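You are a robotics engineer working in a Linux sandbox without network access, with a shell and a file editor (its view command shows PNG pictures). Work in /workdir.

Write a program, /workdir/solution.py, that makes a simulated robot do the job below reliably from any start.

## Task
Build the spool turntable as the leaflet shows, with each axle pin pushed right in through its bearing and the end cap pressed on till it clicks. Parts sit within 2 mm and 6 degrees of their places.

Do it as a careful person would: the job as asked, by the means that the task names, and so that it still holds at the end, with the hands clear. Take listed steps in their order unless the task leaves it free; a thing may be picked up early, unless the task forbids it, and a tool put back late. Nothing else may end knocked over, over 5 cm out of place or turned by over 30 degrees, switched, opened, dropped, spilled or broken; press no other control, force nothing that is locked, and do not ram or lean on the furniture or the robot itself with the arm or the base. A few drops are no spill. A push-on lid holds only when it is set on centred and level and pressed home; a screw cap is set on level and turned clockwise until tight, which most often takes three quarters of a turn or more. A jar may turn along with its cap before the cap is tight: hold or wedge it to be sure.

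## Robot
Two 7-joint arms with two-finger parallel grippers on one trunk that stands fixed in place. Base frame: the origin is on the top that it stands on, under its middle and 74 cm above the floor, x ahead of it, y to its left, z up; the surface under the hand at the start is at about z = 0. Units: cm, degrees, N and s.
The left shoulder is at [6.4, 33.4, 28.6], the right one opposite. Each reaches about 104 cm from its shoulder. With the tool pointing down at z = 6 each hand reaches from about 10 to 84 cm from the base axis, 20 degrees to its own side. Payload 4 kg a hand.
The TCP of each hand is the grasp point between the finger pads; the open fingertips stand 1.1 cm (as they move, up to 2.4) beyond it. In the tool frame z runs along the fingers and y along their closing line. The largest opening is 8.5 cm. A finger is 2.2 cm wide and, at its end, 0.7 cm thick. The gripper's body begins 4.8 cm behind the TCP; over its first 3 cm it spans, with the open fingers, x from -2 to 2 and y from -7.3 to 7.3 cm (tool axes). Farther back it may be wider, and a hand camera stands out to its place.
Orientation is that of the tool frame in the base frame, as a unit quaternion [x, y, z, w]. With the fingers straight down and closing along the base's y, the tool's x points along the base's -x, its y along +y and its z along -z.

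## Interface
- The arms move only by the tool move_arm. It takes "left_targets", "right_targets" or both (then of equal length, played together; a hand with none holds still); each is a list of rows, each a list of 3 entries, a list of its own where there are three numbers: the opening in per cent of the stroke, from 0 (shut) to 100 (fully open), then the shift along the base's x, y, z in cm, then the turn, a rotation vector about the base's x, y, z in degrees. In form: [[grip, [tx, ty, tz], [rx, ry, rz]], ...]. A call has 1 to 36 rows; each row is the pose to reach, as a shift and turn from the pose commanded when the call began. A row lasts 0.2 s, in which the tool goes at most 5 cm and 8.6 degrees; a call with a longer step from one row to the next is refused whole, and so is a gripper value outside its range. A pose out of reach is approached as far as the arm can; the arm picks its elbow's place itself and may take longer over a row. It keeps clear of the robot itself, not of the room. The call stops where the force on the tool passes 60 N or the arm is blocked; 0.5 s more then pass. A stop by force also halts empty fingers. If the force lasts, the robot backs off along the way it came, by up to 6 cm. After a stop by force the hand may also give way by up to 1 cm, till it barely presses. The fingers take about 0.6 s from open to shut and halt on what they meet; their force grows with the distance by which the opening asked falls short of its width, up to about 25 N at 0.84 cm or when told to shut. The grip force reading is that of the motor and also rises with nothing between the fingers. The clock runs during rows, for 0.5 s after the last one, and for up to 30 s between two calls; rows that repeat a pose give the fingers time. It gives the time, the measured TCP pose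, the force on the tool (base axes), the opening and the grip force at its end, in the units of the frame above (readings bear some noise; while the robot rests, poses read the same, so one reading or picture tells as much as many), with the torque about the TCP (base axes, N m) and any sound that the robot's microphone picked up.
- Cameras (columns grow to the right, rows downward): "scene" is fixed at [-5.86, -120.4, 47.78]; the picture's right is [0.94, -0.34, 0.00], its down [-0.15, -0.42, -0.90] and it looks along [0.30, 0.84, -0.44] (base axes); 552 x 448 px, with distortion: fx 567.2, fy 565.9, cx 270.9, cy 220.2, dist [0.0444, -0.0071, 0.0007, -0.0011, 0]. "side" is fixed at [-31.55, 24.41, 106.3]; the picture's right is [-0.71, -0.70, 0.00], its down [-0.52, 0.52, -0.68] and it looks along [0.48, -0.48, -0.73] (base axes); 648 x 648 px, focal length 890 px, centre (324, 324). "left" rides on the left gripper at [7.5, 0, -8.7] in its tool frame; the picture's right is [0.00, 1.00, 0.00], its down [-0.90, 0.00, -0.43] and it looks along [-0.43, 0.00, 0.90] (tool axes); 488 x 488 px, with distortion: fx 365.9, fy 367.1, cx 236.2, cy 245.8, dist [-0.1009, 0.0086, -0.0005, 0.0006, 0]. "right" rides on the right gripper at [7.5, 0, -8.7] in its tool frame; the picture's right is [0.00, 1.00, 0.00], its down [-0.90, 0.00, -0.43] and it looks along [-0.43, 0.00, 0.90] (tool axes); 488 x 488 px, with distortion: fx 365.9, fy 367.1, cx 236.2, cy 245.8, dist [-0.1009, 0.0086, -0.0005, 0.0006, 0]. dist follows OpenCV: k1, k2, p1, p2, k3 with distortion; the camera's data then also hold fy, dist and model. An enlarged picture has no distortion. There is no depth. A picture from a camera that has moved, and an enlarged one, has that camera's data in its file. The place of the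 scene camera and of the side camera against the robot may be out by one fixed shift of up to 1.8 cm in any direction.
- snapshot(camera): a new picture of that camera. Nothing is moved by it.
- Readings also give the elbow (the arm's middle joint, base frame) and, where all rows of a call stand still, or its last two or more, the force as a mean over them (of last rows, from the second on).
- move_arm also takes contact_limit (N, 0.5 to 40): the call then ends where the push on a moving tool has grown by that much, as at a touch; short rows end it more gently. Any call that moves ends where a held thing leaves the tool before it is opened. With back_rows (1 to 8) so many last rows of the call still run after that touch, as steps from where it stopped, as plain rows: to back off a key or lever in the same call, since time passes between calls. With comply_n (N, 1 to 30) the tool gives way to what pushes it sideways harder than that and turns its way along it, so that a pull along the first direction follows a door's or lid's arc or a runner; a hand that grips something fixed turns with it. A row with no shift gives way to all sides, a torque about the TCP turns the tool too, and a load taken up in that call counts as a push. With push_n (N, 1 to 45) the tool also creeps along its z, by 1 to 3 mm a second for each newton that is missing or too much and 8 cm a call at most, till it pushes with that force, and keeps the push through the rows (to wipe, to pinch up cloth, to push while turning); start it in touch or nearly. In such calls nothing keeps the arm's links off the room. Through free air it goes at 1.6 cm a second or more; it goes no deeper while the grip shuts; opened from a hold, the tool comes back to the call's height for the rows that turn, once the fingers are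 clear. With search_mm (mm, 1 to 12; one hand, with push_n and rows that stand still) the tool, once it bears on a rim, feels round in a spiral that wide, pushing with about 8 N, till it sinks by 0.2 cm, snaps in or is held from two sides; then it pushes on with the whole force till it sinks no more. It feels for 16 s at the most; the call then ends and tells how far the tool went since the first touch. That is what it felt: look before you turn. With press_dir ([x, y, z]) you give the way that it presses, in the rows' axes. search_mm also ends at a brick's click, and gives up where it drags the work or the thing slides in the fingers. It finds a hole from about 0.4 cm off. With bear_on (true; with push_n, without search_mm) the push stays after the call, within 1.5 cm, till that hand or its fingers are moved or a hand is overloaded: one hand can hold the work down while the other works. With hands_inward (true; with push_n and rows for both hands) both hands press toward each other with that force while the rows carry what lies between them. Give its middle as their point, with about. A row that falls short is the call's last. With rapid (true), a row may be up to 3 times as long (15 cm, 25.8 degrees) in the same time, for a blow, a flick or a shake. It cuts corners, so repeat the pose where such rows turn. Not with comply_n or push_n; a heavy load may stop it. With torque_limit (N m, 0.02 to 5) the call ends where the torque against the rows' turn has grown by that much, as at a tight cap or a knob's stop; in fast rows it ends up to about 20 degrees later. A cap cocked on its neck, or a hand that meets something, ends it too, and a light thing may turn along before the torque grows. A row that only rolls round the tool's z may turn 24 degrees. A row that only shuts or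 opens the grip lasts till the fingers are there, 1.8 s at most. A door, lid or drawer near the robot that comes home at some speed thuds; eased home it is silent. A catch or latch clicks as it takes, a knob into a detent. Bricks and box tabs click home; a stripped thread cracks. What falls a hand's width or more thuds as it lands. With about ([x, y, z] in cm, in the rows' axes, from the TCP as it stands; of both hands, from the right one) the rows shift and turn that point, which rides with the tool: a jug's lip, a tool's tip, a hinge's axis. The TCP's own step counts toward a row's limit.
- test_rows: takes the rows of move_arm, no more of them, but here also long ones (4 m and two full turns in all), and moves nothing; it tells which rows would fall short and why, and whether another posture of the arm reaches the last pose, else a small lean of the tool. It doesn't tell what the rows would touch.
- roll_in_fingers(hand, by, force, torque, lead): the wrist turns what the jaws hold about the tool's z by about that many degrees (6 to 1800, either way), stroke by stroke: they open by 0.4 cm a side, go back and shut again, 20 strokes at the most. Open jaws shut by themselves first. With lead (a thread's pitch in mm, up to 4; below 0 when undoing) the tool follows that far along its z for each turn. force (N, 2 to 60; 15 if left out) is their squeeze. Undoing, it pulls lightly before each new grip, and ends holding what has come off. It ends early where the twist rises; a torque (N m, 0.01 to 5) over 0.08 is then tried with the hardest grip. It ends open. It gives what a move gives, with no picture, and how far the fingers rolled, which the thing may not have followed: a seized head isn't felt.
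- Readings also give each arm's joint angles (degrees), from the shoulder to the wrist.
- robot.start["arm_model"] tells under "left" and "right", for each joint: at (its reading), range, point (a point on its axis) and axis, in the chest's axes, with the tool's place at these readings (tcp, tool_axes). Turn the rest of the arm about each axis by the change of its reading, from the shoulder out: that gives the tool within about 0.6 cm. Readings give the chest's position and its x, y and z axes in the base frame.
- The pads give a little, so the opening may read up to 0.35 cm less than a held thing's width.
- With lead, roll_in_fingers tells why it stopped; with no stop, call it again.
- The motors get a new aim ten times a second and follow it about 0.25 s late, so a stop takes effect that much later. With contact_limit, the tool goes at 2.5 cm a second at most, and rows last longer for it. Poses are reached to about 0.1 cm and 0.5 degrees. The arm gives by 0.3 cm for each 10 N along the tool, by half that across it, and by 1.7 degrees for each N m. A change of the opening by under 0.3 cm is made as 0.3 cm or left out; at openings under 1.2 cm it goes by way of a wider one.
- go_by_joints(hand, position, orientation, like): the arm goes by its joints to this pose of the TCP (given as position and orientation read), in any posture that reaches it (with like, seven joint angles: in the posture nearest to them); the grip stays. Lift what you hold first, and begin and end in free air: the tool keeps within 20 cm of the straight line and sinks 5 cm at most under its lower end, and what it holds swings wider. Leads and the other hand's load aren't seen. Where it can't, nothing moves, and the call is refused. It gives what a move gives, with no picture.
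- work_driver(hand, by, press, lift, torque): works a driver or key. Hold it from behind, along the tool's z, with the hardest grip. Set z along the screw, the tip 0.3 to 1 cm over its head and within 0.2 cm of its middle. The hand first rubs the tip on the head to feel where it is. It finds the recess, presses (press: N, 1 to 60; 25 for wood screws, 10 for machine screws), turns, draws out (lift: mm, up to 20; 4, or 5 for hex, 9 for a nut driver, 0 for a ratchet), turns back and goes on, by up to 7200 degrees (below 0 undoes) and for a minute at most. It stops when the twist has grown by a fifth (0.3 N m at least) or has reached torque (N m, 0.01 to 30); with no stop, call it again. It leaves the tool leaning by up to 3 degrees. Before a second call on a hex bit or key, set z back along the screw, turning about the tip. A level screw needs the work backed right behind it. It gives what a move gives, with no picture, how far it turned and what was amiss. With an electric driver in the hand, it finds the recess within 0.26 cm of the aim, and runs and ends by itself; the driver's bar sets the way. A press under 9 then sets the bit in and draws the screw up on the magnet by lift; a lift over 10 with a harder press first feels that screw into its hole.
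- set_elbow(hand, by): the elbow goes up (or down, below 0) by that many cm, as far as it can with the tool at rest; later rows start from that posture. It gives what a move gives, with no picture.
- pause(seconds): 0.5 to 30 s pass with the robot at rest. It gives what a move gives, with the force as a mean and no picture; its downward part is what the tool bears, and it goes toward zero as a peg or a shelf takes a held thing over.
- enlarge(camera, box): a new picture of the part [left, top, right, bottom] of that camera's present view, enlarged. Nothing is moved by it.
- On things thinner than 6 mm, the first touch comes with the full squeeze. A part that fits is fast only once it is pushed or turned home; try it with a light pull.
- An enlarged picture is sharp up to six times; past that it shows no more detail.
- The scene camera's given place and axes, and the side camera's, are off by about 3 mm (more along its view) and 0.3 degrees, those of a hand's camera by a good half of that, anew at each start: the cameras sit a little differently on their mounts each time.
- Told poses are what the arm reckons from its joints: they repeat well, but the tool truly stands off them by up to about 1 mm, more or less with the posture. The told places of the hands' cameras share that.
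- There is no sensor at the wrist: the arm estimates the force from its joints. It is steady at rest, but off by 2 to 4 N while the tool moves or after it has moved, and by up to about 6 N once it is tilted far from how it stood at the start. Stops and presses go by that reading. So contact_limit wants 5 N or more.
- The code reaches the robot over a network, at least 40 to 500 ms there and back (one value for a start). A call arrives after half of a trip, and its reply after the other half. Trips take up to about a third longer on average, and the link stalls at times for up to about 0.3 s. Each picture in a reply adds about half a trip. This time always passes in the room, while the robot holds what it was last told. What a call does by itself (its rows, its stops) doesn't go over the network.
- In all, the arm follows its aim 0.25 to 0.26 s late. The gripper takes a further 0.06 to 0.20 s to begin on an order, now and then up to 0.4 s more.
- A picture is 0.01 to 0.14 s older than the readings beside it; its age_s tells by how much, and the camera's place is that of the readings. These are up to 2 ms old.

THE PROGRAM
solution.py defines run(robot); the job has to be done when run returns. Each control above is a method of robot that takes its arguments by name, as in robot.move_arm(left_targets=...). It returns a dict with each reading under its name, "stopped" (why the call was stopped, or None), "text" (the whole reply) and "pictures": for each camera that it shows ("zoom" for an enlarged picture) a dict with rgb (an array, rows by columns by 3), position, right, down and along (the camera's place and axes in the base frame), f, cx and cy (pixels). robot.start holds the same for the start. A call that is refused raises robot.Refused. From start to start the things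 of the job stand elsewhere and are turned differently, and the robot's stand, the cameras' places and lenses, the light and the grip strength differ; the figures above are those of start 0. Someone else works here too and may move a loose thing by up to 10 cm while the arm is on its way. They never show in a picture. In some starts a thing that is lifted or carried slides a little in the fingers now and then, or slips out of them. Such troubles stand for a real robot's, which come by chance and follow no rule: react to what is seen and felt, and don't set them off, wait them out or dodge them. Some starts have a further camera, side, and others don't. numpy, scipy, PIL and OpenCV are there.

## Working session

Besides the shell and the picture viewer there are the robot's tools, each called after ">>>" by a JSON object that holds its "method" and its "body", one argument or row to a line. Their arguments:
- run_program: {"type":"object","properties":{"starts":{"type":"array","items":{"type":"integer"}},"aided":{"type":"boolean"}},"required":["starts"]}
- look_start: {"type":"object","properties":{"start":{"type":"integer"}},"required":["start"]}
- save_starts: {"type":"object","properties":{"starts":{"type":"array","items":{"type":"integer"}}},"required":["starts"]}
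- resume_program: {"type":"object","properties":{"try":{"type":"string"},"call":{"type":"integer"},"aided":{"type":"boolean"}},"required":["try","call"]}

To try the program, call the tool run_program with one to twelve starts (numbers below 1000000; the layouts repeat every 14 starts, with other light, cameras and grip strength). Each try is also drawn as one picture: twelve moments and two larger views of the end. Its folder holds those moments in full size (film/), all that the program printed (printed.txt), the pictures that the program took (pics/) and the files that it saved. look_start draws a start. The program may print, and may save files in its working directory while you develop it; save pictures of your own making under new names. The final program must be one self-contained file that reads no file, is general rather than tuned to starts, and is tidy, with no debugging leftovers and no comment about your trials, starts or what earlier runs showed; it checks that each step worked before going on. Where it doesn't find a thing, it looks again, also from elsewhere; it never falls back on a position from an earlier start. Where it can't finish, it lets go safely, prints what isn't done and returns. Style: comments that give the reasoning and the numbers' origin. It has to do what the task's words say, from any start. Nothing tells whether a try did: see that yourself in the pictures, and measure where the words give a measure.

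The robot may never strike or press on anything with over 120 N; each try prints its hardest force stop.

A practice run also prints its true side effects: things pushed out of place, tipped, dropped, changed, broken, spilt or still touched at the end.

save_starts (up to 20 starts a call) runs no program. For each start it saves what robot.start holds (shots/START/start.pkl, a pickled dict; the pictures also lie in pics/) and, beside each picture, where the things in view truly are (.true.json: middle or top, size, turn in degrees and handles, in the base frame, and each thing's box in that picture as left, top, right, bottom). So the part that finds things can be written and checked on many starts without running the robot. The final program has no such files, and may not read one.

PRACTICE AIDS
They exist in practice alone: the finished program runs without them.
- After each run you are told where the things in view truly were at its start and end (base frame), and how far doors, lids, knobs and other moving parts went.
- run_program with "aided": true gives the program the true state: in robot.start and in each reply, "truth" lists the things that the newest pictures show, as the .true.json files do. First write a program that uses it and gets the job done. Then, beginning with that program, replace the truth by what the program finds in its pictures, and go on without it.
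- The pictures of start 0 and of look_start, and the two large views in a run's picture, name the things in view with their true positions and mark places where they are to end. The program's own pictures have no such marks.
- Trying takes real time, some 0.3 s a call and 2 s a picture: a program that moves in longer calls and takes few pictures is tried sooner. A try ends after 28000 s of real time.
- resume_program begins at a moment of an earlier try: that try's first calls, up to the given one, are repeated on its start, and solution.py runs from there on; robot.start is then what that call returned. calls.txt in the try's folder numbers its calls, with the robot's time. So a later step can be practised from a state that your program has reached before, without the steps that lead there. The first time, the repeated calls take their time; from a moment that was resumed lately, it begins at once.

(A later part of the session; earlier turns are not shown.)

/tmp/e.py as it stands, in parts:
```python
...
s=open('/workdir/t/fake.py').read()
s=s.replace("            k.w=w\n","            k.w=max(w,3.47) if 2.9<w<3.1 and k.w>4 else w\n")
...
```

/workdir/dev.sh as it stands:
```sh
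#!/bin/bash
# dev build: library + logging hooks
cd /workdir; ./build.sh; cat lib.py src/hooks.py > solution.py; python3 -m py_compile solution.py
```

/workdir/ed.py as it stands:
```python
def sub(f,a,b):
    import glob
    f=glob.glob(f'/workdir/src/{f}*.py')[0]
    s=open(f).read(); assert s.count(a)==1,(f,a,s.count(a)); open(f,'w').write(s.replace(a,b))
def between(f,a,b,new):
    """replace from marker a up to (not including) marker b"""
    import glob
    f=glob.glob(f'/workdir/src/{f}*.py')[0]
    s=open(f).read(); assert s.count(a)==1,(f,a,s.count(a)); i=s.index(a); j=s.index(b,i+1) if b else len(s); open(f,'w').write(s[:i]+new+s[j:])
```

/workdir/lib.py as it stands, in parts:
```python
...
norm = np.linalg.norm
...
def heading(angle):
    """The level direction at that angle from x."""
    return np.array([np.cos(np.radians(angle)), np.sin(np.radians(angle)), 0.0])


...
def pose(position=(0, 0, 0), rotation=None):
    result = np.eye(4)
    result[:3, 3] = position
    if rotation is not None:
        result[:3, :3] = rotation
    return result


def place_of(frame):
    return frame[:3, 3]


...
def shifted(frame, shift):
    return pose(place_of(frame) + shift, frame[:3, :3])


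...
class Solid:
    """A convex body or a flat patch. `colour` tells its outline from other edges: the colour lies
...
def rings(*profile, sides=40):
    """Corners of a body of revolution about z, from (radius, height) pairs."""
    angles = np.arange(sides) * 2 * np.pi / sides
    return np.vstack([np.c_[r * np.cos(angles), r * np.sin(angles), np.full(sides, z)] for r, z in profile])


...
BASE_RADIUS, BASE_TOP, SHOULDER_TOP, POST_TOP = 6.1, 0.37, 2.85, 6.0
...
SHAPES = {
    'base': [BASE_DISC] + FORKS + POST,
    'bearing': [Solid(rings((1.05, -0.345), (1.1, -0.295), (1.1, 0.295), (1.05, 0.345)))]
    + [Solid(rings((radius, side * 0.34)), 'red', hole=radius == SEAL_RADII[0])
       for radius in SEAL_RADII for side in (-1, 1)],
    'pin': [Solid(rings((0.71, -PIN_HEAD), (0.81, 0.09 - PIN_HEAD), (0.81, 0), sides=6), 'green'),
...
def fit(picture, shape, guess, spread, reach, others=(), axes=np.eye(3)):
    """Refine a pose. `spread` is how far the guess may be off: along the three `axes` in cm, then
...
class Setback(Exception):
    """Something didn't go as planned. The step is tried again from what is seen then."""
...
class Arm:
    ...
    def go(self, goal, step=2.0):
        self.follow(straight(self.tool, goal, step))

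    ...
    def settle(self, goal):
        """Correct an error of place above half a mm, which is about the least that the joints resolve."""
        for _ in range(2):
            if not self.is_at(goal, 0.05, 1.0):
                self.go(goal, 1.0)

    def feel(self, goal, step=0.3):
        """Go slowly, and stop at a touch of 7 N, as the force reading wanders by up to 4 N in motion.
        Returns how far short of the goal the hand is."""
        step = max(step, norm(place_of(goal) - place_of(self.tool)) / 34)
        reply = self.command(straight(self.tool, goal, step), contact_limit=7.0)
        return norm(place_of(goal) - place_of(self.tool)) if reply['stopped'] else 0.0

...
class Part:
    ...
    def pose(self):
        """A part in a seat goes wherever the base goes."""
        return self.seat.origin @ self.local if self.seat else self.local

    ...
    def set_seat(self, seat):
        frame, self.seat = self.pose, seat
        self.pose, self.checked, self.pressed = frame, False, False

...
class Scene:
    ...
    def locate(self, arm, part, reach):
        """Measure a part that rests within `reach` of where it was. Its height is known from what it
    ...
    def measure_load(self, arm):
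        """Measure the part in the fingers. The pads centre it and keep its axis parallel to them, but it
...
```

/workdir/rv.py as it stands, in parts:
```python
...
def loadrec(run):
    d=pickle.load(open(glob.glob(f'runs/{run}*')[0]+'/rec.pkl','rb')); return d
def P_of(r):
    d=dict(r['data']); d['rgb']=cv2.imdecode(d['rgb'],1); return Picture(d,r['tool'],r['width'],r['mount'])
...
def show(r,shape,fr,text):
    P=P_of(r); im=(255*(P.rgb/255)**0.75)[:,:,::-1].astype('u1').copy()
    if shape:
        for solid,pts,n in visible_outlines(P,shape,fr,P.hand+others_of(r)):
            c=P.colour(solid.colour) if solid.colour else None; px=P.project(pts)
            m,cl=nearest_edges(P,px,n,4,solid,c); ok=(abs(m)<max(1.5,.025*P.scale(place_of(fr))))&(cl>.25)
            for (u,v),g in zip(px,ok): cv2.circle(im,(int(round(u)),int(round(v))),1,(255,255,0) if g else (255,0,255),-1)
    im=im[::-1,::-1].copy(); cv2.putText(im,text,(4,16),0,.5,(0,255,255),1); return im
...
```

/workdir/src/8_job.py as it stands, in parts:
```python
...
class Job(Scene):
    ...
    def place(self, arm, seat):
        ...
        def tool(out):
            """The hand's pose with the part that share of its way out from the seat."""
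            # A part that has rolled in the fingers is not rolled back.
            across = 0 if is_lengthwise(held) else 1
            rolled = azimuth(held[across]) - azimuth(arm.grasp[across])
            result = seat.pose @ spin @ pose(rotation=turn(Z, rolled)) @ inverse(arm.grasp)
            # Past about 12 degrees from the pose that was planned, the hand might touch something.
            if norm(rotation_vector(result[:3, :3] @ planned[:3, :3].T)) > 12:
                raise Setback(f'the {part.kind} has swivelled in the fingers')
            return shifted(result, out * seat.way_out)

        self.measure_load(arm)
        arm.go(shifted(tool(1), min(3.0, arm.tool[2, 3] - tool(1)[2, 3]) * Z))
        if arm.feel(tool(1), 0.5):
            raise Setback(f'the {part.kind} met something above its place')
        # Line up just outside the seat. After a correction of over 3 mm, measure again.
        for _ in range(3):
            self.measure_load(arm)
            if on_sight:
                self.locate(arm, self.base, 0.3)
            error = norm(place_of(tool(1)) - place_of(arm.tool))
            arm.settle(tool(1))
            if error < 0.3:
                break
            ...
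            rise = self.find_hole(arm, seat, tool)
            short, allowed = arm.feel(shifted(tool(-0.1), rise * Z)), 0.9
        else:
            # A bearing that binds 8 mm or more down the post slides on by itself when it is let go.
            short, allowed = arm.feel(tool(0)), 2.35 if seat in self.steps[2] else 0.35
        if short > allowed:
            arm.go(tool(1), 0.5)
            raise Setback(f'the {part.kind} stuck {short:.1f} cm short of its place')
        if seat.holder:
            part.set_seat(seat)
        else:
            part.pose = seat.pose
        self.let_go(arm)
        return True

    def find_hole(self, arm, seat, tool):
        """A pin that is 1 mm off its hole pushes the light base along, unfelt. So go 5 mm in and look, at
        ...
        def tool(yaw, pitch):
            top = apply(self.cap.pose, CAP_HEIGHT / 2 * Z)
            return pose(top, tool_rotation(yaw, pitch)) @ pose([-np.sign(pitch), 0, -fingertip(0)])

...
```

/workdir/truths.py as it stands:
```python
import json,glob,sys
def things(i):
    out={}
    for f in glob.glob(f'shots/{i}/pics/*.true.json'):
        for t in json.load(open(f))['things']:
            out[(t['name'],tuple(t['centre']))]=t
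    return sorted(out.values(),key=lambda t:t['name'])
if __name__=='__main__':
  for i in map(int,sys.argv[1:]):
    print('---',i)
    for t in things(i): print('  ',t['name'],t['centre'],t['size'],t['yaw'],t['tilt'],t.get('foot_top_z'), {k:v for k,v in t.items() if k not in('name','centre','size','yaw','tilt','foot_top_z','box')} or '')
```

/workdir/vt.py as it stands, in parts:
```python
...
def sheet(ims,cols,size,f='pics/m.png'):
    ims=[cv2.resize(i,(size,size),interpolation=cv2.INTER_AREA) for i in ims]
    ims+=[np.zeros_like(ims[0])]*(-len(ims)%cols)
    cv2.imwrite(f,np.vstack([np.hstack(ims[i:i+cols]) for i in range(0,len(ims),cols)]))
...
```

```bash
cd /workdir; cat > t/t31.py <<'EOF'
from rv import *
TOP=[Solid(rings((0.3,POST_TOP),sides=24)), Solid(rings((0.395,POST_TOP-0.1),sides=24))]
ims=[]
for run in sorted(glob.glob('runs/033_*')):
    R=loadrec(run[5:])['rec']; out=[]
    for i,r in enumerate(R):
        if r['kind']=='platter' and r['result'][2,3]>2.4 and r['who'] in('inspect','locate'):
            P=P_of(r); fr=r['result']; g=pose([*fr[:2,3],fr[2,3]-2.7])
            oth=[(s,f) for k,f in r['parts'] if k=='cap' for s in SHAPES[k] if s.faces is not None]
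            f=fit(P,TOP,g,[.15,.15,.02,.1,.1,.1],.2,oth)
            if f.length>2 and not any(k=='cap' and f_[2,3]>5 and f_[2,3]<6.3 for k,f_ in r['parts']):
                out.append(f"{r['who'][0]}{(f.pose[:2,3]-fr[:2,3]).round(2)}s{f.support:.1f}")
                if r['who']=='inspect': ims.append(show(r,TOP,f.pose,run[-2:])[140:350,140:350])
    T={t['name']:t['centre'] for t in R[-1]['truth']}
    print(run[-2:], np.round(np.array(T['turntable base'][:2])-T['platter'][:2],1), ' '.join(out[:5]))
sheet(ims,6,250)
EOF
./py t/t31.py
```

```text
42 [ 0.1 -0.1] l[ 0.08 -0.05]s0.9 i[ 0.08 -0.05]s0.9 l[ 0.08 -0.03]s1.0
43 [-0.1  0.1] l[-0.01  0.04]s0.9 i[-0.01  0.04]s0.9 l[-0.01  0.03]s0.9
44 [0.  0.1] l[-0.01  0.02]s0.9 i[-0.04  0.02]s0.9 l[-0.04 -0.  ]s0.8 l[-0.04  0.  ]s0.8 l[-0.05 -0.  ]s0.9
45 [0.1 0. ] l[ 0.04 -0.01]s0.9 i[ 0.03 -0.  ]s0.9 l[0.05 0.05]s0.9 l[0.06 0.05]s1.0
46 [0. 0.] l[ 0.03 -0.03]s1.0 i[ 0.03 -0.02]s0.9 l[ 0.03 -0.08]s0.9 l[ 0.04 -0.07]s0.9
47 [0.1 0.1] l[0.04 0.03]s0.9 i[0.03 0.03]s0.9 l[0.03 0.05]s1.0
48 [-0.1  0. ] l[ 0.02 -0.02]s0.9 i[ 0.   -0.03]s1.0
49 [ 0.  -0.1] l[ 0.06 -0.01]s0.9 i[ 0.05 -0.01]s0.9 l[ 0.06 -0.02]s0.8
50 [-0.1  0.1] l[0.   0.02]s0.8 i[-0.02  0.  ]s0.8 l[0.   0.02]s1.0 l[-0.01  0.01]s0.9 l[-0.    0.02]s0.9
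51 [0. 0.] l[0.05 0.04]s0.9 i[0.05 0.04]s0.9 l[0.06 0.02]s1.0
52 [0. 0.] l[ 0.   -0.03]s0.8 i[-0.   -0.03]s0.8 l[-0.02 -0.03]s0.9
53 [0. 0.] l[ 0.03 -0.02]s0.9 i[ 0.01 -0.04]s0.9 l[ 0.   -0.04]s0.9 l[-0.02 -0.02]s1.0 l[ 0.01 -0.04]s1.0
```

View /workdir/pics/m.png

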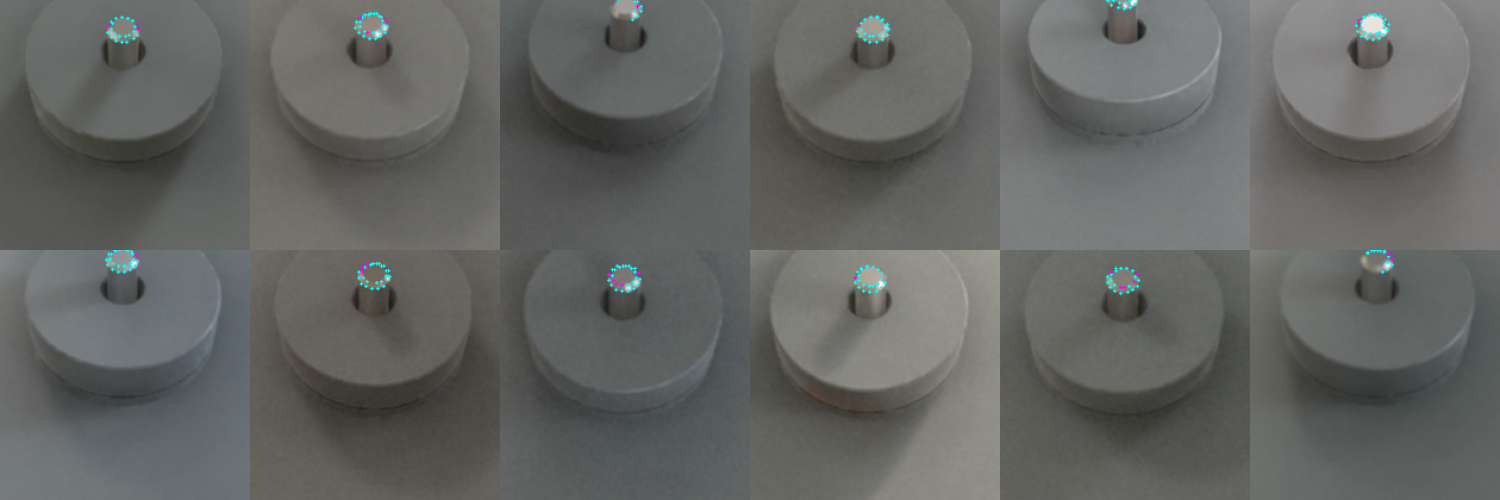

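```bash
cd /workdir; cp -r src src_ctx9_start; cat > /tmp/e.py <<'EOF'
from ed import *
between(8, "        # Line up just outside the seat. After a correction", "        if seat.holder:\n            part.set_seat(seat)", '''        # The post and the slots leave under a mm of play, which is about the error of hand and camera.
        # So a part that comes down on an edge is tried again a mm to each side.
        asides = [0 * Z] + [0.1 * heading(angle) for angle in (0, 180, 60, 240, 120, 300)
                            if on_sight and part.kind != 'pin']
        for aside in asides:
            line_up(aside)
            if part.kind == 'pin' and seat.holder:
                # The base gives way to a pin that rubs, so the hand goes 2 mm further. The rest is pushed in later.
                short, allowed = arm.feel(shifted(tool(-0.1), self.find_hole(arm, seat, tool) * Z)), 0.9
            else:
                # A bearing that binds 8 mm or more down the post slides on by itself when it is let go.
                short, allowed = arm.feel(shifted(tool(0), aside)), 2.35 if seat in self.steps[2] else 0.35
            if short <= allowed:
                break
            arm.go(tool(1), 0.5)
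        else:
            raise Setback(f'the {part.kind} stuck {short:.1f} cm short of its place')
''')
sub(8, '''            return shifted(result, out * seat.way_out)

''', '''            return shifted(result, out * seat.way_out)

        def line_up(aside):
            """Go to just outside the seat. After a correction of over 3 mm, measure again."""
            for _ in range(3):
                self.measure_load(arm)
                if on_sight:
                    self.locate(arm, self.base, 0.3)
                error = norm(place_of(tool(1)) - place_of(arm.tool))
                arm.settle(shifted(tool(1), aside))
                if error < 0.3:
                    return

''')
EOF
cat ed.py; PYTHONPATH=. python3 /tmp/e.py; sed -n '/def place/,/def find_hole/p' src/8_job.py
```

```text
def sub(f,a,b):
    import glob
    f=glob.glob(f'/workdir/src/{f}*.py')[0]
    s=open(f).read(); assert s.count(a)==1,(f,a,s.count(a)); open(f,'w').write(s.replace(a,b))
def between(f,a,b,new):
    """replace from marker a up to (not including) marker b"""
    import glob
    f=glob.glob(f'/workdir/src/{f}*.py')[0]
    s=open(f).read(); assert s.count(a)==1,(f,a,s.count(a)); i=s.index(a); j=s.index(b,i+1) if b else len(s); open(f,'w').write(s[:i]+new+s[j:])
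    def place(self, arm, seat):
        """Put the load in a seat. Returns False if, as it is held, it cannot be brought there."""
        part = arm.load
        # The platter hides the base, which is therefore measured before the platter is taken.
        on_sight = seat.holder and part is not self.platter
        spin = self.hover(arm, part, seat, arm.grasp)
        if spin is not None and on_sight and not self.locate_base(arm):
            spin = self.hover(arm, part, seat, arm.grasp)
        if spin is None:
            return False
        held, planned = arm.grasp, seat.pose @ spin @ inverse(arm.grasp)

        def tool(out):
            """The hand's pose with the part that share of its way out from the seat."""
            # A part that has rolled in the fingers is not rolled back.
            across = 0 if is_lengthwise(held) else 1
            rolled = azimuth(held[across]) - azimuth(arm.grasp[across])
            result = seat.pose @ spin @ pose(rotation=turn(Z, rolled)) @ inverse(arm.grasp)
            # Past about 12 degrees from the pose that was planned, the hand might touch something.
            if norm(rotation_vector(result[:3, :3] @ planned[:3, :3].T)) > 12:
                raise Setback(f'the {part.kind} has swivelled in the fingers')
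            return shifted(result, out * seat.way_out)

        def line_up(aside):
            """Go to just outside the seat. After a correction of over 3 mm, measure again."""
            for _ in range(3):
                self.measure_load(arm)
                if on_sight:
                    self.locate(arm, self.base, 0.3)
                error = norm(place_of(tool(1)) - place_of(arm.tool))
                arm.settle(shifted(tool(1), aside))
                if error < 0.3:
                    return

        self.measure_load(arm)
        arm.go(shifted(tool(1), min(3.0, arm.tool[2, 3] - tool(1)[2, 3]) * Z))
        if arm.feel(tool(1), 0.5):
            raise Setback(f'the {part.kind} met something above its place')
        # The post and the slots leave under a mm of play, which is about the error of hand and camera.
        # So a part that comes down on an edge is tried again a mm to each side.
        asides = [0 * Z] + [0.1 * heading(angle) for angle in (0, 180, 60, 240, 120, 300)
                            if on_sight and part.kind != 'pin']
        for aside in asides:
            line_up(aside)
            if part.kind == 'pin' and seat.holder:
                # The base gives way to a pin that rubs, so the hand goes 2 mm further. The rest is pushed in later.
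                short, allowed = arm.feel(shifted(tool(-0.1), self.find_hole(arm, seat, tool) * Z)), 0.9
            else:
                # A bearing that binds 8 mm or more down the post slides on by itself when it is let go.
                short, allowed = arm.feel(shifted(tool(0), aside)), 2.35 if seat in self.steps[2] else 0.35
            if short <= allowed:
                break
            arm.go(tool(1), 0.5)
        else:
            raise Setback(f'the {part.kind} stuck {short:.1f} cm short of its place')
        if seat.holder:
            part.set_seat(seat)
        else:
            part.pose = seat.pose
        self.let_go(arm)
        return True

    def find_hole(self, arm, seat, tool):
```

```bash
cd /workdir; export OMP_NUM_THREADS=1 OPENBLAS_NUM_THREADS=1; timeout 560 ./py t/fake.py 0 3 5 8 2>&1 | tail -12 | cut -c1-200; ./dev.sh
```

```text
0 OK 30s t=493 hi=[7, 7, 7, 10] 13  
3 OK 40s t=428 hi=[7, 7, 11, 10] 12  
5 OK 47s t=474 hi=[7, 7, 7, 10] 13  
8 OK 20s t=330 hi=[7, 7, 7, 9] 9  
```

>>> {"method": "run_program", "body": {
  "starts": [53,54,55,56,57,58,59,60,61,62,63,64],
  "aided": true
}}

```text
start 53: the program ran to its end; ended at 760 s after 479 calls; force stops 0; side effects: none; picture: runs/035_start53/film.png
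truly, at the start (base frame, cm): turntable base middle [21.6, -29.7, 3.0], turned 56.0 degrees; ball bearing middle [28.9, -4.8, 1.5], turned 0.0 degrees; axle pin middle [12.2, -13.6, 0.7], turned 154.0 degrees; ball bearing middle [28.9, -8.8, 1.5], turned 0.0 degrees; axle pin middle [22.1, -17.9, 0.7], turned 163.0 degrees; ball bearing middle [28.9, -12.8, 1.5], turned 0.0 degrees; axle pin middle [22.5, -11.4, 0.7], turned -140.0 degrees; ball bearing middle [29.0, -1.4, 1.6], turned -90.0 degrees; platter middle [14.6, -53.2, 1.1], turned -21.0 degrees; end cap middle [-0.3, -21.5, 0.8], turned -46.0 degrees; leaflet middle [46.9, -25.2, 13.3], turned -90.0 degrees
truly, at the end (base frame, cm): turntable base middle [21.3, -30.3, 3.0], turned -65.0 degrees; ball bearing middle [16.8, -32.4, 1.6], turned -65.0 degrees; axle pin middle [21.9, -24.4, 1.6], turned -21.0 degrees; ball bearing middle [21.8, -25.4, 1.6], turned -5.0 degrees; axle pin middle [26.2, -33.7, 1.6], turned -141.0 degrees; ball bearing middle [25.4, -33.1, 1.6], turned -125.0 degrees; axle pin middle [16.1, -32.8, 1.6], turned 100.0 degrees; ball bearing middle [21.4, -30.3, 3.2], turned -101.0 degrees; platter middle [21.4, -30.3, 3.8], turned -10.0 degrees; end cap middle [21.3, -30.3, 5.8], turned -46.0 degrees; clamp nut middle [25.3, 35.6, 7.0], turned -90.0 degrees; leaflet middle [48.9, 37.0, 13.3], turned -90.0 degrees; fan shroud middle [22.8, 37.0, 5.0], turned -90.0 degrees; new hot end middle [20.9, 37.0, 4.4], turned -90.0 degrees
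The turntable is built.
calls 479 t 760.3 pics 129 cpu 66

start 54: the program ran to its end; ended at 754 s after 498 calls; force stops 0; side effects: none; picture: runs/035_start54/film.png
truly, at the start (base frame, cm): turntable base middle [19.1, -32.9, 3.0], turned 102.0 degrees; ball bearing middle [28.9, -9.8, 1.5], turned 0.0 degrees; axle pin middle [17.3, -18.8, 0.7], turned -179.0 degrees; ball bearing middle [28.9, -13.8, 1.5], turned 0.0 degrees; axle pin middle [23.6, -20.1, 0.7], turned -176.0 degrees; ball bearing middle [28.9, -17.8, 1.5], turned 0.0 degrees; axle pin middle [5.8, -18.3, 0.7], turned 157.0 degrees; ball bearing middle [29.0, -6.4, 1.6], turned -90.0 degrees; platter middle [24.8, -53.7, 1.1], turned 19.0 degrees; end cap middle [-1.6, -37.5, 0.8], turned 87.0 degrees; leaflet middle [44.1, -21.4, 13.3], turned -86.0 degrees; clogged hot end middle [20.9, 14.9, 1.5], turned -90.0 degrees; clamp nut middle [25.3, 30.6, 7.0], turned -90.0 degrees; leaflet middle [48.9, 32.0, 13.3], turned -90.0 degrees; fan shroud middle [22.8, 32.0, 5.0], turned -90.0 degrees
truly, at the end (base frame, cm): turntable base middle [22.0, -30.1, 3.0], turned 102.0 degrees; ball bearing middle [18.7, -26.4, 1.6], turned -138.0 degrees; ball bearing middle [20.5, -34.8, 1.6], turned -18.0 degrees; axle pin middle [18.1, -25.7, 1.6], turned 27.0 degrees; ball bearing middle [26.9, -29.0, 1.6], turned -77.0 degrees; axle pin middle [20.2, -35.6, 1.6], turned 147.0 degrees; ball bearing middle [22.0, -30.1, 3.2], turned -112.0 degrees; platter middle [22.0, -30.1, 3.8], turned 138.0 degrees; end cap middle [22.0, -30.1, 5.8], turned -63.0 degrees; scrap tray middle [23.0, 52.0, 1.3], turned -87.0 degrees; clamp nut middle [25.3, 30.6, 7.0], turned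 -90.0 degrees; leaflet middle [48.9, 32.0, 13.3], turned -90.0 degrees; fan shroud middle [22.8, 32.0, 5.0], turned -90.0 degrees; new hot end middle [20.9, 32.0, 4.4], turned -90.0 degrees
The turntable is built.
calls 498 t 754.1 pics 137 cpu 76

start 55: the program ran to its end; ended at 659 s after 479 calls; force stops 0; side effects: none; picture: runs/035_start55/film.png
truly, at the start (base frame, cm): turntable base middle [22.3, -39.5, 3.0], turned -72.0 degrees; ball bearing middle [28.9, -14.8, 1.5], turned 0.0 degrees; axle pin middle [11.0, -26.4, 0.7], turned 168.0 degrees; ball bearing middle [28.9, -18.8, 1.5], turned 0.0 degrees; axle pin middle [18.8, -27.0, 0.7], turned 179.0 degrees; ball bearing middle [28.9, -22.8, 1.5], turned 0.0 degrees; axle pin middle [19.5, -20.0, 0.7], turned 177.0 degrees; ball bearing middle [29.0, -11.4, 1.6], turned -90.0 degrees; platter middle [17.9, -58.9, 1.1], turned 108.0 degrees; end cap middle [6.5, -44.6, 0.8], turned 145.0 degrees; leaflet middle [50.8, -33.9, 13.3], turned -88.0 degrees; leaflet middle [48.9, 27.0, 13.3], turned -90.0 degrees; clogged hot end middle [20.9, 9.9, 1.5], turned -90.0 degrees
truly, at the end (base frame, cm): turntable base middle [29.7, -40.3, 3.0], turned 46.0 degrees; ball bearing middle [30.9, -35.4, 1.6], turned -14.0 degrees; axle pin middle [33.9, -44.4, 1.6], turned 101.0 degrees; ball bearing middle [33.3, -43.8, 1.6], turned -135.0 degrees; axle pin middle [24.1, -42.0, 1.6], turned -59.0 degrees; ball bearing middle [24.9, -41.7, 1.6], turned 106.0 degrees; axle pin middle [31.1, -34.7, 1.6], turned -164.0 degrees; ball bearing middle [29.7, -40.3, 3.2], turned -126.0 degrees; platter middle [29.7, -40.3, 3.8], turned 163.0 degrees; end cap middle [29.7,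 -40.3, 5.8], turned -174.0 degrees; leaflet middle [48.9, 27.0, 13.3], turned -90.0 degrees
The turntable is built.
calls 479 t 658.8 pics 128 cpu 67

start 56: the program ran to its end; ended at 886 s after 552 calls; force stops 0; side effects: none; picture: runs/035_start56/film.png
truly, at the start (base frame, cm): turntable base middle [24.8, -51.1, 3.0], turned -139.0 degrees; ball bearing middle [28.9, -24.8, 1.5], turned 0.0 degrees; axle pin middle [18.9, -33.8, 0.7], turned -141.0 degrees; ball bearing middle [28.9, -28.8, 1.5], turned 0.0 degrees; axle pin middle [19.1, -29.1, 0.7], turned -175.0 degrees; ball bearing middle [28.9, -32.8, 1.5], turned 0.0 degrees; axle pin middle [18.8, -18.4, 0.7], turned -166.0 degrees; ball bearing middle [29.0, -21.4, 1.6], turned -90.0 degrees; platter middle [37.1, -73.6, 1.1], turned 112.0 degrees; end cap middle [10.5, -63.4, 0.8], turned -25.0 degrees; leaflet middle [48.1, -38.3, 13.3], turned -88.0 degrees; leaflet middle [48.9, 17.0, 13.3], turned -90.0 degrees; clamp nut middle [25.3, 15.6, 7.0], turned -90.0 degrees; clogged hot end middle [20.9, -0.1, 1.5], turned -90.0 degrees; fan shroud middle [22.8, 17.0, 5.0], turned -90.0 degrees
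truly, at the end (base frame, cm): turntable base middle [24.2, -54.9, 3.0], turned 125.0 degrees; ball bearing middle [28.3, -52.1, 1.6], turned 125.0 degrees; axle pin middle [29.0, -51.6, 1.6], turned 141.0 degrees; ball bearing middle [24.6, -59.9, 1.6], turned -175.0 degrees; axle pin middle [24.7, -60.7, 1.6], turned 19.0 degrees; ball bearing middle [19.7, -52.8, 1.6], turned 65.0 degrees; axle pin middle [18.9, -52.4, 1.6], turned 50.0 degrees; ball bearing middle [24.2, -54.9, 3.2], turned -115.0 degrees; platter middle [24.2, -54.9, 3.8], turned 133.0 degrees; end cap middle [24.2, -54.9, 5.8], turned -36.0 degrees; scrap tray middle [23.0, 37.0, 1.3], turned -87.0 degrees
The turntable is built.
calls 552 t 885.6 pics 142 cpu 68

start 57: the program ran to its end; ended at 640 s after 444 calls; force stops 0; side effects: none; picture: runs/035_start57/film.png
truly, at the start (base frame, cm): turntable base middle [28.0, -30.8, 3.0], turned 118.0 degrees; ball bearing middle [28.9, -9.8, 1.5], turned 0.0 degrees; axle pin middle [17.6, -18.2, 0.7], turned 146.0 degrees; ball bearing middle [28.9, -13.8, 1.5], turned 0.0 degrees; axle pin middle [1.5, -21.8, 0.7], turned 151.0 degrees; ball bearing middle [28.9, -17.8, 1.5], turned 0.0 degrees; axle pin middle [6.9, -13.7, 0.7], turned -153.0 degrees; ball bearing middle [29.0, -6.4, 1.6], turned -90.0 degrees; platter middle [28.9, -49.6, 1.1], turned -12.0 degrees; end cap middle [16.5, -56.6, 0.8], turned 154.0 degrees; leaflet middle [49.5, -36.9, 13.3], turned -90.0 degrees; leaflet middle [48.9, 32.0, 13.3], turned -90.0 degrees
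truly, at the end (base frame, cm): turntable base middle [28.1, -30.5, 3.0], turned 117.0 degrees; ball bearing middle [23.9, -27.8, 1.6], turned -122.0 degrees; axle pin middle [33.3, -27.8, 1.6], turned 133.0 degrees; ball bearing middle [27.9, -35.6, 1.6], turned 176.0 degrees; axle pin middle [23.2, -27.4, 1.6], turned 43.0 degrees; ball bearing middle [32.5, -28.3, 1.6], turned -62.0 degrees; axle pin middle [27.8, -36.4, 1.6], turned 12.0 degrees; ball bearing middle [28.1, -30.6, 3.2], turned -102.0 degrees; platter middle [28.1, -30.6, 3.8], turned 40.0 degrees; end cap middle [28.1, -30.5, 5.8], turned -132.0 degrees; leaflet middle [48.9, 32.0, 13.3], turned -90.0 degrees
The turntable is built.
calls 444 t 640.0 pics 120 cpu 55

start 58: the program ran to its end; ended at 652 s after 480 calls; force stops 0; side effects: none; picture: runs/035_start58/film.png
truly, at the start (base frame, cm): turntable base middle [25.7, -22.5, 3.0], turned 112.0 degrees; ball bearing middle [28.9, -4.8, 1.5], turned 0.0 degrees; axle pin middle [11.8, -15.6, 0.7], turned -155.0 degrees; ball bearing middle [28.9, -8.8, 1.5], turned 0.0 degrees; axle pin middle [1.0, -17.5, 0.7], turned -141.0 degrees; ball bearing middle [28.9, -12.8, 1.5], turned 0.0 degrees; axle pin middle [17.4, -0.4, 0.7], turned 165.0 degrees; ball bearing middle [29.0, -1.4, 1.6], turned -90.0 degrees; platter middle [15.2, -52.8, 1.1], turned -169.0 degrees; end cap middle [12.8, -26.8, 0.8], turned -71.0 degrees; leaflet middle [49.4, -30.3, 13.3], turned -85.0 degrees; leaflet middle [48.9, 37.0, 13.3], turned -90.0 degrees
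truly, at the end (base frame, cm): turntable base middle [25.8, -22.6, 3.0], turned 112.0 degrees; ball bearing middle [25.1, -27.6, 1.6], turned -9.0 degrees; axle pin middle [31.3, -20.4, 1.6], turned -83.0 degrees; ball bearing middle [21.9, -19.5, 1.6], turned -128.0 degrees; axle pin middle [25.0, -28.3, 1.6], turned 102.0 degrees; ball bearing middle [30.4, -20.7, 1.6], turned -69.0 degrees; axle pin middle [21.2, -19.0, 1.6], turned 32.0 degrees; ball bearing middle [25.8, -22.5, 3.2], turned 86.0 degrees; platter middle [25.9, -22.5, 3.8], turned -134.0 degrees; end cap middle [25.8, -22.6, 5.8], turned -110.0 degrees; leaflet middle [48.9, 37.0, 13.3], turned -90.0 degrees; fan shroud middle [22.8, 37.0, 5.0], turned -90.0 degrees; new hot end middle [20.9, 37.0, 4.4], turned -90.0 degrees
Trying again: the pin is not where it was.
The turntable is built.
calls 480 t 651.7 pics 124 cpu 61

start 59: the program ran to its end; ended at 1160 s after 732 calls; force stops 0; side effects: none; picture: runs/035_start59/film.png
truly, at the start (base frame, cm): turntable base middle [22.1, -37.1, 3.0], turned -15.0 degrees; ball bearing middle [28.9, -9.8, 1.5], turned 0.0 degrees; axle pin middle [22.6, -26.7, 0.7], turned -170.0 degrees; ball bearing middle [28.9, -13.8, 1.5], turned 0.0 degrees; axle pin middle [16.1, -21.9, 0.7], turned -173.0 degrees; ball bearing middle [28.9, -17.8, 1.5], turned 0.0 degrees; axle pin middle [7.8, -14.3, 0.7], turned -137.0 degrees; ball bearing middle [29.0, -6.4, 1.6], turned -90.0 degrees; platter middle [27.2, -57.4, 1.1], turned -48.0 degrees; leaflet middle [51.0, -32.1, 13.3], turned -88.0 degrees; leaflet middle [48.9, 32.0, 13.3], turned -90.0 degrees
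truly, at the end (base frame, cm): turntable base middle [30.0, -37.4, 3.0], turned -16.0 degrees; ball bearing middle [26.6, -33.9, 1.6], turned 44.0 degrees; axle pin middle [28.4, -43.1, 1.6], turned -1.0 degrees; ball bearing middle [28.6, -42.3, 1.6], turned -16.0 degrees; axle pin middle [26.0, -33.2, 1.6], turned -135.0 degrees; ball bearing middle [34.9, -36.2, 1.6], turned 104.0 degrees; axle pin middle [35.7, -36.1, 1.6], turned -81.0 degrees; ball bearing middle [30.0, -37.4, 3.2], turned -94.0 degrees; platter middle [30.0, -37.4, 3.8], turned -44.0 degrees; end cap middle [30.0, -37.4, 5.8], turned -71.0 degrees; clamp nut middle [25.3, 30.6, 7.0], turned -90.0 degrees; leaflet middle [48.9, 32.0, 13.3], turned -90.0 degrees
Trying again: the left arm stopped: stopped in row 10 (left hand): the held thing left the tool; the commanded pose is now the measured one.
Trying again: the right arm stopped: stopped in row 12 (right hand): the held thing left the tool; the commanded pose is now the measured one.
Trying again: the right arm stopped: stopped in row 7 (right hand): the held thing left the tool; the commanded pose is now the measured one.
The turntable is built.
calls 732 t 1159.4 pics 201 cpu 132

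start 60: the program ran to its end; ended at 564 s after 459 calls; force stops 0; side effects: none; picture: runs/035_start60/film.png
truly, at the start (base frame, cm): turntable base middle [19.6, -27.1, 3.0], turned -78.0 degrees; ball bearing middle [28.9, -4.8, 1.5], turned 0.0 degrees; axle pin middle [8.4, -17.3, 0.7], turned -148.0 degrees; ball bearing middle [28.9, -8.8, 1.5], turned 0.0 degrees; axle pin middle [14.0, -8.9, 0.7], turned 156.0 degrees; ball bearing middle [28.9, -12.8, 1.5], turned 0.0 degrees; axle pin middle [23.9, 1.6, 0.7], turned -164.0 degrees; ball bearing middle [29.0, -1.4, 1.6], turned -90.0 degrees; platter middle [21.3, -48.4, 1.1], turned 4.0 degrees; end cap middle [9.4, -42.3, 0.8], turned 134.0 degrees; leaflet middle [48.6, -21.5, 13.3], turned -89.0 degrees
truly, at the end (base frame, cm): turntable base middle [19.4, -27.4, 3.0], turned -149.0 degrees; ball bearing middle [17.0, -31.8, 1.6], turned 151.0 degrees; axle pin middle [16.6, -32.5, 1.6], turned -14.0 degrees; ball bearing middle [16.8, -23.1, 1.6], turned 31.0 degrees; axle pin middle [25.2, -27.2, 1.6], turned 173.0 degrees; ball bearing middle [24.4, -27.3, 1.6], turned 91.0 degrees; axle pin middle [16.4, -22.4, 1.6], turned -134.0 degrees; ball bearing middle [19.4, -27.4, 3.2], turned 138.0 degrees; platter middle [19.4, -27.4, 3.8], turned 15.0 degrees; end cap middle [19.4, -27.4, 5.8], turned -151.0 degrees; leaflet middle [48.9, 37.0, 13.3], turned -90.0 degrees
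The turntable is built.
calls 459 t 563.9 pics 127 cpu 64

start 61: the program ran to its end; ended at 777 s after 543 calls; force stops 0; side effects: none; picture: runs/035_start61/film.png
truly, at the start (base frame, cm): turntable base middle [11.3, -57.2, 3.0], turned 140.0 degrees; ball bearing middle [28.9, -34.8, 1.5], turned 0.0 degrees; axle pin middle [20.6, -45.2, 0.7], turned 155.0 degrees; ball bearing middle [28.9, -38.8, 1.5], turned 0.0 degrees; axle pin middle [25.1, -51.8, 0.7], turned 179.0 degrees; ball bearing middle [28.9, -42.8, 1.5], turned 0.0 degrees; axle pin middle [15.4, -37.4, 0.7], turned -157.0 degrees; ball bearing middle [29.0, -31.4, 1.6], turned -90.0 degrees; platter middle [29.2, -64.9, 1.1], turned 82.0 degrees; end cap middle [13.4, -74.0, 0.8], turned -156.0 degrees; leaflet middle [48.9, 7.0, 13.3], turned -90.0 degrees; leaflet middle [50.5, -60.2, 13.3], turned -87.0 degrees; fan shroud middle [22.8, 7.0, 5.0], turned -90.0 degrees; new hot end middle [20.9, 7.0, 4.4], turned -90.0 degrees
truly, at the end (base frame, cm): turntable base middle [11.1, -60.5, 3.0], turned -72.0 degrees; ball bearing middle [6.4, -62.0, 1.6], turned 107.0 degrees; axle pin middle [15.5, -64.4, 1.6], turned 53.0 degrees; ball bearing middle [12.2, -55.6, 1.6], turned 168.0 degrees; axle pin middle [12.4, -54.7, 1.6], turned 169.0 degrees; ball bearing middle [14.8, -63.8, 1.6], turned 48.0 degrees; axle pin middle [5.6, -62.3, 1.6], turned 113.0 degrees; ball bearing middle [11.1, -60.5, 3.2], turned -148.0 degrees; platter middle [11.1, -60.5, 3.8], turned 19.0 degrees; end cap middle [11.1, -60.5, 5.8], turned 161.0 degrees
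Trying again: the right arm stopped: stopped in row 12 (right hand): the held thing left the tool; the commanded pose is now the measured one.
Trying again: the right arm stopped: stopped in row 20 (right hand): the held thing left the tool; the commanded pose is now the measured one.
The turntable is built.
calls 543 t 777.2 pics 148 cpu 68

start 62: the program ran to its end; ended at 770 s after 585 calls; force stops 0; side effects: none; picture: runs/035_start62/film.png
truly, at the start (base frame, cm): turntable base middle [22.7, -26.1, 3.0], turned 170.0 degrees; ball bearing middle [23.9, 0.2, 1.5], turned 0.0 degrees; axle pin middle [11.5, -22.9, 0.7], turned -154.0 degrees; ball bearing middle [23.9, -3.8, 1.5], turned 0.0 degrees; axle pin middle [14.9, -2.2, 0.7], turned -157.0 degrees; ball bearing middle [23.9, -7.8, 1.5], turned 0.0 degrees; axle pin middle [6.1, 6.1, 0.7], turned -158.0 degrees; ball bearing middle [24.0, 3.6, 1.6], turned -90.0 degrees; platter middle [23.3, -46.2, 1.1], turned 106.0 degrees; end cap middle [-0.9, -23.7, 0.8], turned 13.0 degrees; leaflet middle [44.7, -24.3, 13.3], turned -86.0 degrees; clogged hot end middle [15.9, 24.9, 1.5], turned -90.0 degrees
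truly, at the end (base frame, cm): turntable base middle [22.5, -26.4, 3.0], turned 100.0 degrees; ball bearing middle [20.8, -31.1, 1.6], turned 160.0 degrees; axle pin middle [20.5, -31.9, 1.6], turned 145.0 degrees; ball bearing middle [19.2, -22.6, 1.6], turned 41.0 degrees; axle pin middle [28.2, -25.4, 1.6], turned -95.0 degrees; ball bearing middle [27.3, -25.5, 1.6], turned 101.0 degrees; axle pin middle [18.7, -22.0, 1.6], turned -125.0 degrees; ball bearing middle [22.5, -26.4, 3.2], turned 159.0 degrees; platter middle [22.5, -26.4, 3.8], turned -153.0 degrees; end cap middle [22.5, -26.4, 5.8], turned -113.0 degrees; leaflet middle [43.9, 42.0, 13.3], turned -90.0 degrees
Trying again: the platter stuck 0.6 cm short of its place.
The turntable is built.
calls 585 t 769.5 pics 157 cpu 76

start 63: the program ran to its end; ended at 567 s after 455 calls; force stops 0; side effects: none; picture: runs/035_start63/film.png
truly, at the start (base frame, cm): turntable base middle [27.8, -32.8, 3.0], turned 109.0 degrees; ball bearing middle [28.9, -4.8, 1.5], turned 0.0 degrees; axle pin middle [8.2, -13.7, 0.7], turned 146.0 degrees; ball bearing middle [28.9, -8.8, 1.5], turned 0.0 degrees; axle pin middle [1.2, -14.9, 0.7], turned 180.0 degrees; ball bearing middle [28.9, -12.8, 1.5], turned 0.0 degrees; axle pin middle [11.2, -7.8, 0.7], turned 161.0 degrees; ball bearing middle [29.0, -1.4, 1.6], turned -90.0 degrees; platter middle [17.7, -52.0, 1.1], turned -180.0 degrees; end cap middle [11.3, -24.0, 0.8], turned -166.0 degrees; leaflet middle [50.6, -17.3, 13.3], turned -91.0 degrees; clogged hot end middle [20.9, 19.9, 1.5], turned -90.0 degrees
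truly, at the end (base frame, cm): turntable base middle [27.7, -32.7, 3.0], turned 108.0 degrees; ball bearing middle [24.0, -29.4, 1.6], turned 47.0 degrees; axle pin middle [23.4, -28.8, 1.6], turned -116.0 degrees; ball bearing middle [32.4, -31.1, 1.6], turned 108.0 degrees; axle pin middle [26.5, -38.4, 1.6], turned 62.0 degrees; ball bearing middle [26.7, -37.6, 1.6], turned 168.0 degrees; axle pin middle [33.3, -30.9, 1.6], turned -87.0 degrees; ball bearing middle [27.7, -32.7, 3.2], turned -9.0 degrees; platter middle [27.7, -32.7, 3.8], turned -115.0 degrees; end cap middle [27.7, -32.7, 5.8], turned -36.0 degrees; leaflet middle [48.9, 37.0, 13.3], turned -90.0 degrees
The turntable is built.
calls 455 t 566.8 pics 118 cpu 54

start 64: the program ran to its end; ended at 767 s after 604 calls; force stops 0; side effects: none; picture: runs/035_start64/film.png
truly, at the start (base frame, cm): turntable base middle [25.0, -21.3, 3.0], turned 7.0 degrees; ball bearing middle [28.9, 0.2, 1.5], turned 0.0 degrees; axle pin middle [20.7, -10.4, 0.7], turned -164.0 degrees; ball bearing middle [28.9, -3.8, 1.5], turned 0.0 degrees; axle pin middle [6.0, -11.1, 0.7], turned 165.0 degrees; ball bearing middle [28.9, -7.8, 1.5], turned 0.0 degrees; axle pin middle [17.1, -3.8, 0.7], turned 166.0 degrees; ball bearing middle [29.0, 3.6, 1.6], turned -90.0 degrees; platter middle [26.8, -42.8, 1.1], turned 174.0 degrees; end cap middle [16.3, -45.7, 0.8], turned 170.0 degrees; leaflet middle [49.4, -17.5, 13.3], turned -96.0 degrees
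truly, at the end (base frame, cm): turntable base middle [24.5, -21.6, 3.0], turned 8.0 degrees; ball bearing middle [25.2, -26.5, 1.6], turned 9.0 degrees; axle pin middle [25.3, -27.5, 1.6], turned 14.0 degrees; ball bearing middle [28.4, -18.5, 1.6], turned -52.0 degrees; axle pin middle [29.0, -18.0, 1.6], turned -56.0 degrees; ball bearing middle [19.9, -19.7, 1.6], turned -112.0 degrees; axle pin middle [19.1, -19.4, 1.6], turned 53.0 degrees; ball bearing middle [24.5, -21.6, 3.2], turned 154.0 degrees; platter middle [24.5, -21.5, 3.8], turned -124.0 degrees; end cap middle [24.5, -21.6, 5.8], turned 167.0 degrees; leaflet middle [48.9, 42.0, 13.3], turned -90.0 degrees; fan shroud middle [22.8, 42.0, 5.0], turned -90.0 degrees
Trying again: the left arm stopped: stopped in row 8 (left hand): the held thing left the tool; the commanded pose is now the measured one.
Trying again: the left hand has no way to the pin.
Trying again: the left hand has no way to the pin.
Trying again: the left hand has no way to the pin.
The turntable is built.
calls 604 t 767.2 pics 140 cpu 91
```

```bash
cd /workdir; for s in 53 54 55 56 57 58 59 60 61 62 63 64; do echo -n "$s:$(grep -c 'feel.*stopped' runs/035_start$s/log.txt) "; done; echo; grep "inspect . pin" runs/035_start54/log.txt | tail -3 | sed -E 's/  +/ /g' | cut -c1-150; echo; grep -B7 -A1 "platter stuck" runs/035_start62/log.txt | sed -E 's/^ *([0-9]+) +[0-9.]+ +/\1 /; s/  +/ /g; s/ q \[[^]]*\]//' | cut -c1-170; echo; grep -E "PICK|!!|test |SEARCH" runs/035_start64/log.txt | sed -E 's/^ *([0-9]+) +[0-9.]+ +/\1 /; s/  +/ /g' | cut -c1-170 | sed -n 4,30p
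```

```text
53:2 54:4 55:0 56:2 57:5 58:0 59:1 60:1 61:2 62:1 63:0 64:1 
 308 466.9 see#88 inspect l pin s=0.96 L=6 d=[-0.02 0.04 -0. ] a=0.9 z=1.60 err [ 0.03 -0.03 0.01] T [17.9, -26.0, 1.6] y18 t92 0.2s
 344 516.3 see#98 inspect l pin s=1.00 L=5 d=[-0.05 -0.15 0. ] a=1.1 z=1.58 err [ 0.05 -0.03 -0.02] T [20.1, -35.6, 1.6] y107 t92 0.2s
 355 534.2 see#101 inspect l pin s=0.97 L=6 d=[ 0. -0.06 0. ] a=3.5 z=1.61 err [-0.05 0.07 0.01] T [20.2, -35.6, 1.6] y137 t92 0.2s

459 mv r 1 [ 22.77 -26.23 10.45] [-155 14 -1] F [-0.4 -1.2 -1. ] w 5.21 
460 mv r 3 feel [ 22.86 -26.17 9.32] [-156 14 0] F [-0.7 -0.3 -1.3] w 5.21 
462 see#129 measure_load r platter s=0.82 L=52 d=[ 0.03 -0.01 0.04] a=0.3 z=6.47 err [-0.06 -0.01 -0.03] T [22.5, -26.4, 7.6] y-168 t1 0.2s
463 mv r 1 [ 22.8 -26.28 9.28] [-156 15 0] F [ 0.2 -0.4 -1.7] w 5.21 
464 mv r 1 [ 22.87 -26.2 9.26] [-155 15 0] F [ 0.4 -0.1 -1.3] w 5.21 
465 mv r 13 feel [ 22.79 -26.2 6.18] [-155 15 0] F [-0.9 0. -1.5] w 5.21 stopped in row 13 (right hand): the force on the tool changed by as much as was asked; the comman
466 mv r 7 [ 22.81 -26.23 9.25] [-156 14 0] F [ 0.2 -0.4 -0.1] w 5.21 
466 !! place the platter stuck 0.6 cm short of its place
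466 RECOVER 

91 test left hand would fall short: row 17, 18, 19, 20, 21, 22, 23, 24, 25, 26, 27, 28 (row 17: joint 7 at its end (1 is at the shoulder); short by 0.4 cm and 9.0 degrees
92 test left hand would fall short: row 14, 15, 16, 17, 18, 19, 20, 21, 22, 23, 24, 25, 26, 27, 28, 29 (row 14: the arm would meet the robot's body; short by 0.2 cm and 4
94 !! place the left arm stopped: stopped in row 8 (left hand): the held thing left the tool; the commanded pose is now the measured one
98 SEARCH bearing
118 PICK bearing left -> bearing 1 in its fork cost 0.0 at [29.01 -3.7 1.5 ] [90. -0. 0.]
149 PICK bearing left -> bearing 3 in its fork cost 0.0 at [29.01 0.3 1.5 ] [90. -0. 0.]
179 PICK bearing left -> bearing 2 in its fork cost 0.1 at [ 29.14 -12.74 1.1 ] [66. 8. 0.]
193 test left hand would fall short: row 16, 17, 18, 19, 20 (row 16: the arm would meet the robot's body; short by 1.0 cm and 9.0 degrees; another posture of the arm reac
195 test left hand would fall short: row 19, 20, 21, 22, 23 (row 19: the arm would meet the robot's body; short by 0.8 cm and 9.0 degrees; another posture of the arm reac
196 test left hand would fall short: row 15, 16, 17, 18, 19, 20, 21, 22, 23 (row 15: the arm would meet the robot's body; short by 0.3 cm and 4.0 degrees; another posture
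197 test left hand would fall short: row 16, 17, 18, 19, 20, 21, 22, 23, 24 (row 16: the arm would meet the robot's body; short by 0.2 cm and 5.0 degrees; another posture
214 PICK pin left -> axle pin 1 cost 0.0 at [16.98 -3.61 0.74] [166. -0. 0.]
215 test left hand would fall short: row 14, 15, 16, 17 (row 14: the arm would meet the robot's body; short by 0.3 cm and 3.0 degrees; another posture of the arm reaches 
217 test left hand would fall short: row 14, 15, 16, 17, 18 (row 14: the arm would meet the robot's body; short by 0.4 cm and 5.0 degrees; another posture of the arm reac
218 test left hand would fall short: row 15, 16, 17, 18 (row 15: the arm would meet the robot's body; short by 0.2 cm and 3.0 degrees; another posture of the arm reaches 
219 test left hand would fall short: row 14, 15, 16, 17, 18 (row 14: the arm would meet the robot's body; short by 1.1 cm and 13.0 degrees; another posture of the arm rea
219 !! pick the left hand has no way to the pin
222 PICK pin left -> axle pin 1 cost 0.0 at [ 20.58 -10.3 0.64] [-164. -1. 0.]
223 test left hand would fall short: row 14, 15, 16, 17, 18, 19 (row 14: the arm would meet the robot's body; short by 0.6 cm and 16.0 degrees; another posture of the arm
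225 test left hand would fall short: row 15, 16, 17, 18, 19, 20 (row 15: the arm would meet the robot's body; short by 0.3 cm and 13.0 degrees; another posture of the arm
226 test left hand would fall short: row 14, 15, 16, 17, 18, 19, 20, 21 (row 14: the arm would meet the robot's body; short by 0.3 cm and 14.0 degrees; another posture of
227 test left hand would fall short: row 14, 15, 16, 17, 18, 19, 20, 21 (row 14: the arm would meet the robot's body; short by 0.4 cm and 10.0 degrees; another posture of
227 !! pick the left hand has no way to the pin
229 PICK pin left -> axle pin 1 cost 0.0 at [ 5.92 -10.89 0.69] [165. -0. 0.]
230 test left hand would fall short: row 12, 13, 14, 15, 16, 17 (row 12: the arm would meet the robot's body; short by 0.5 cm and 5.0 degrees; another posture of the arm 
232 test left hand would fall short: row 13, 14, 15, 16, 17, 18 (row 13: the arm would meet the robot's body; short by 0.3 cm and 6.0 degrees; another posture of the arm 
233 test left hand would fall short: row 14, 15, 16, 17, 18, 19 (row 14: the arm would meet the robot's body; short by 0.3 cm and 6.0 degrees; another posture of the arm 
```

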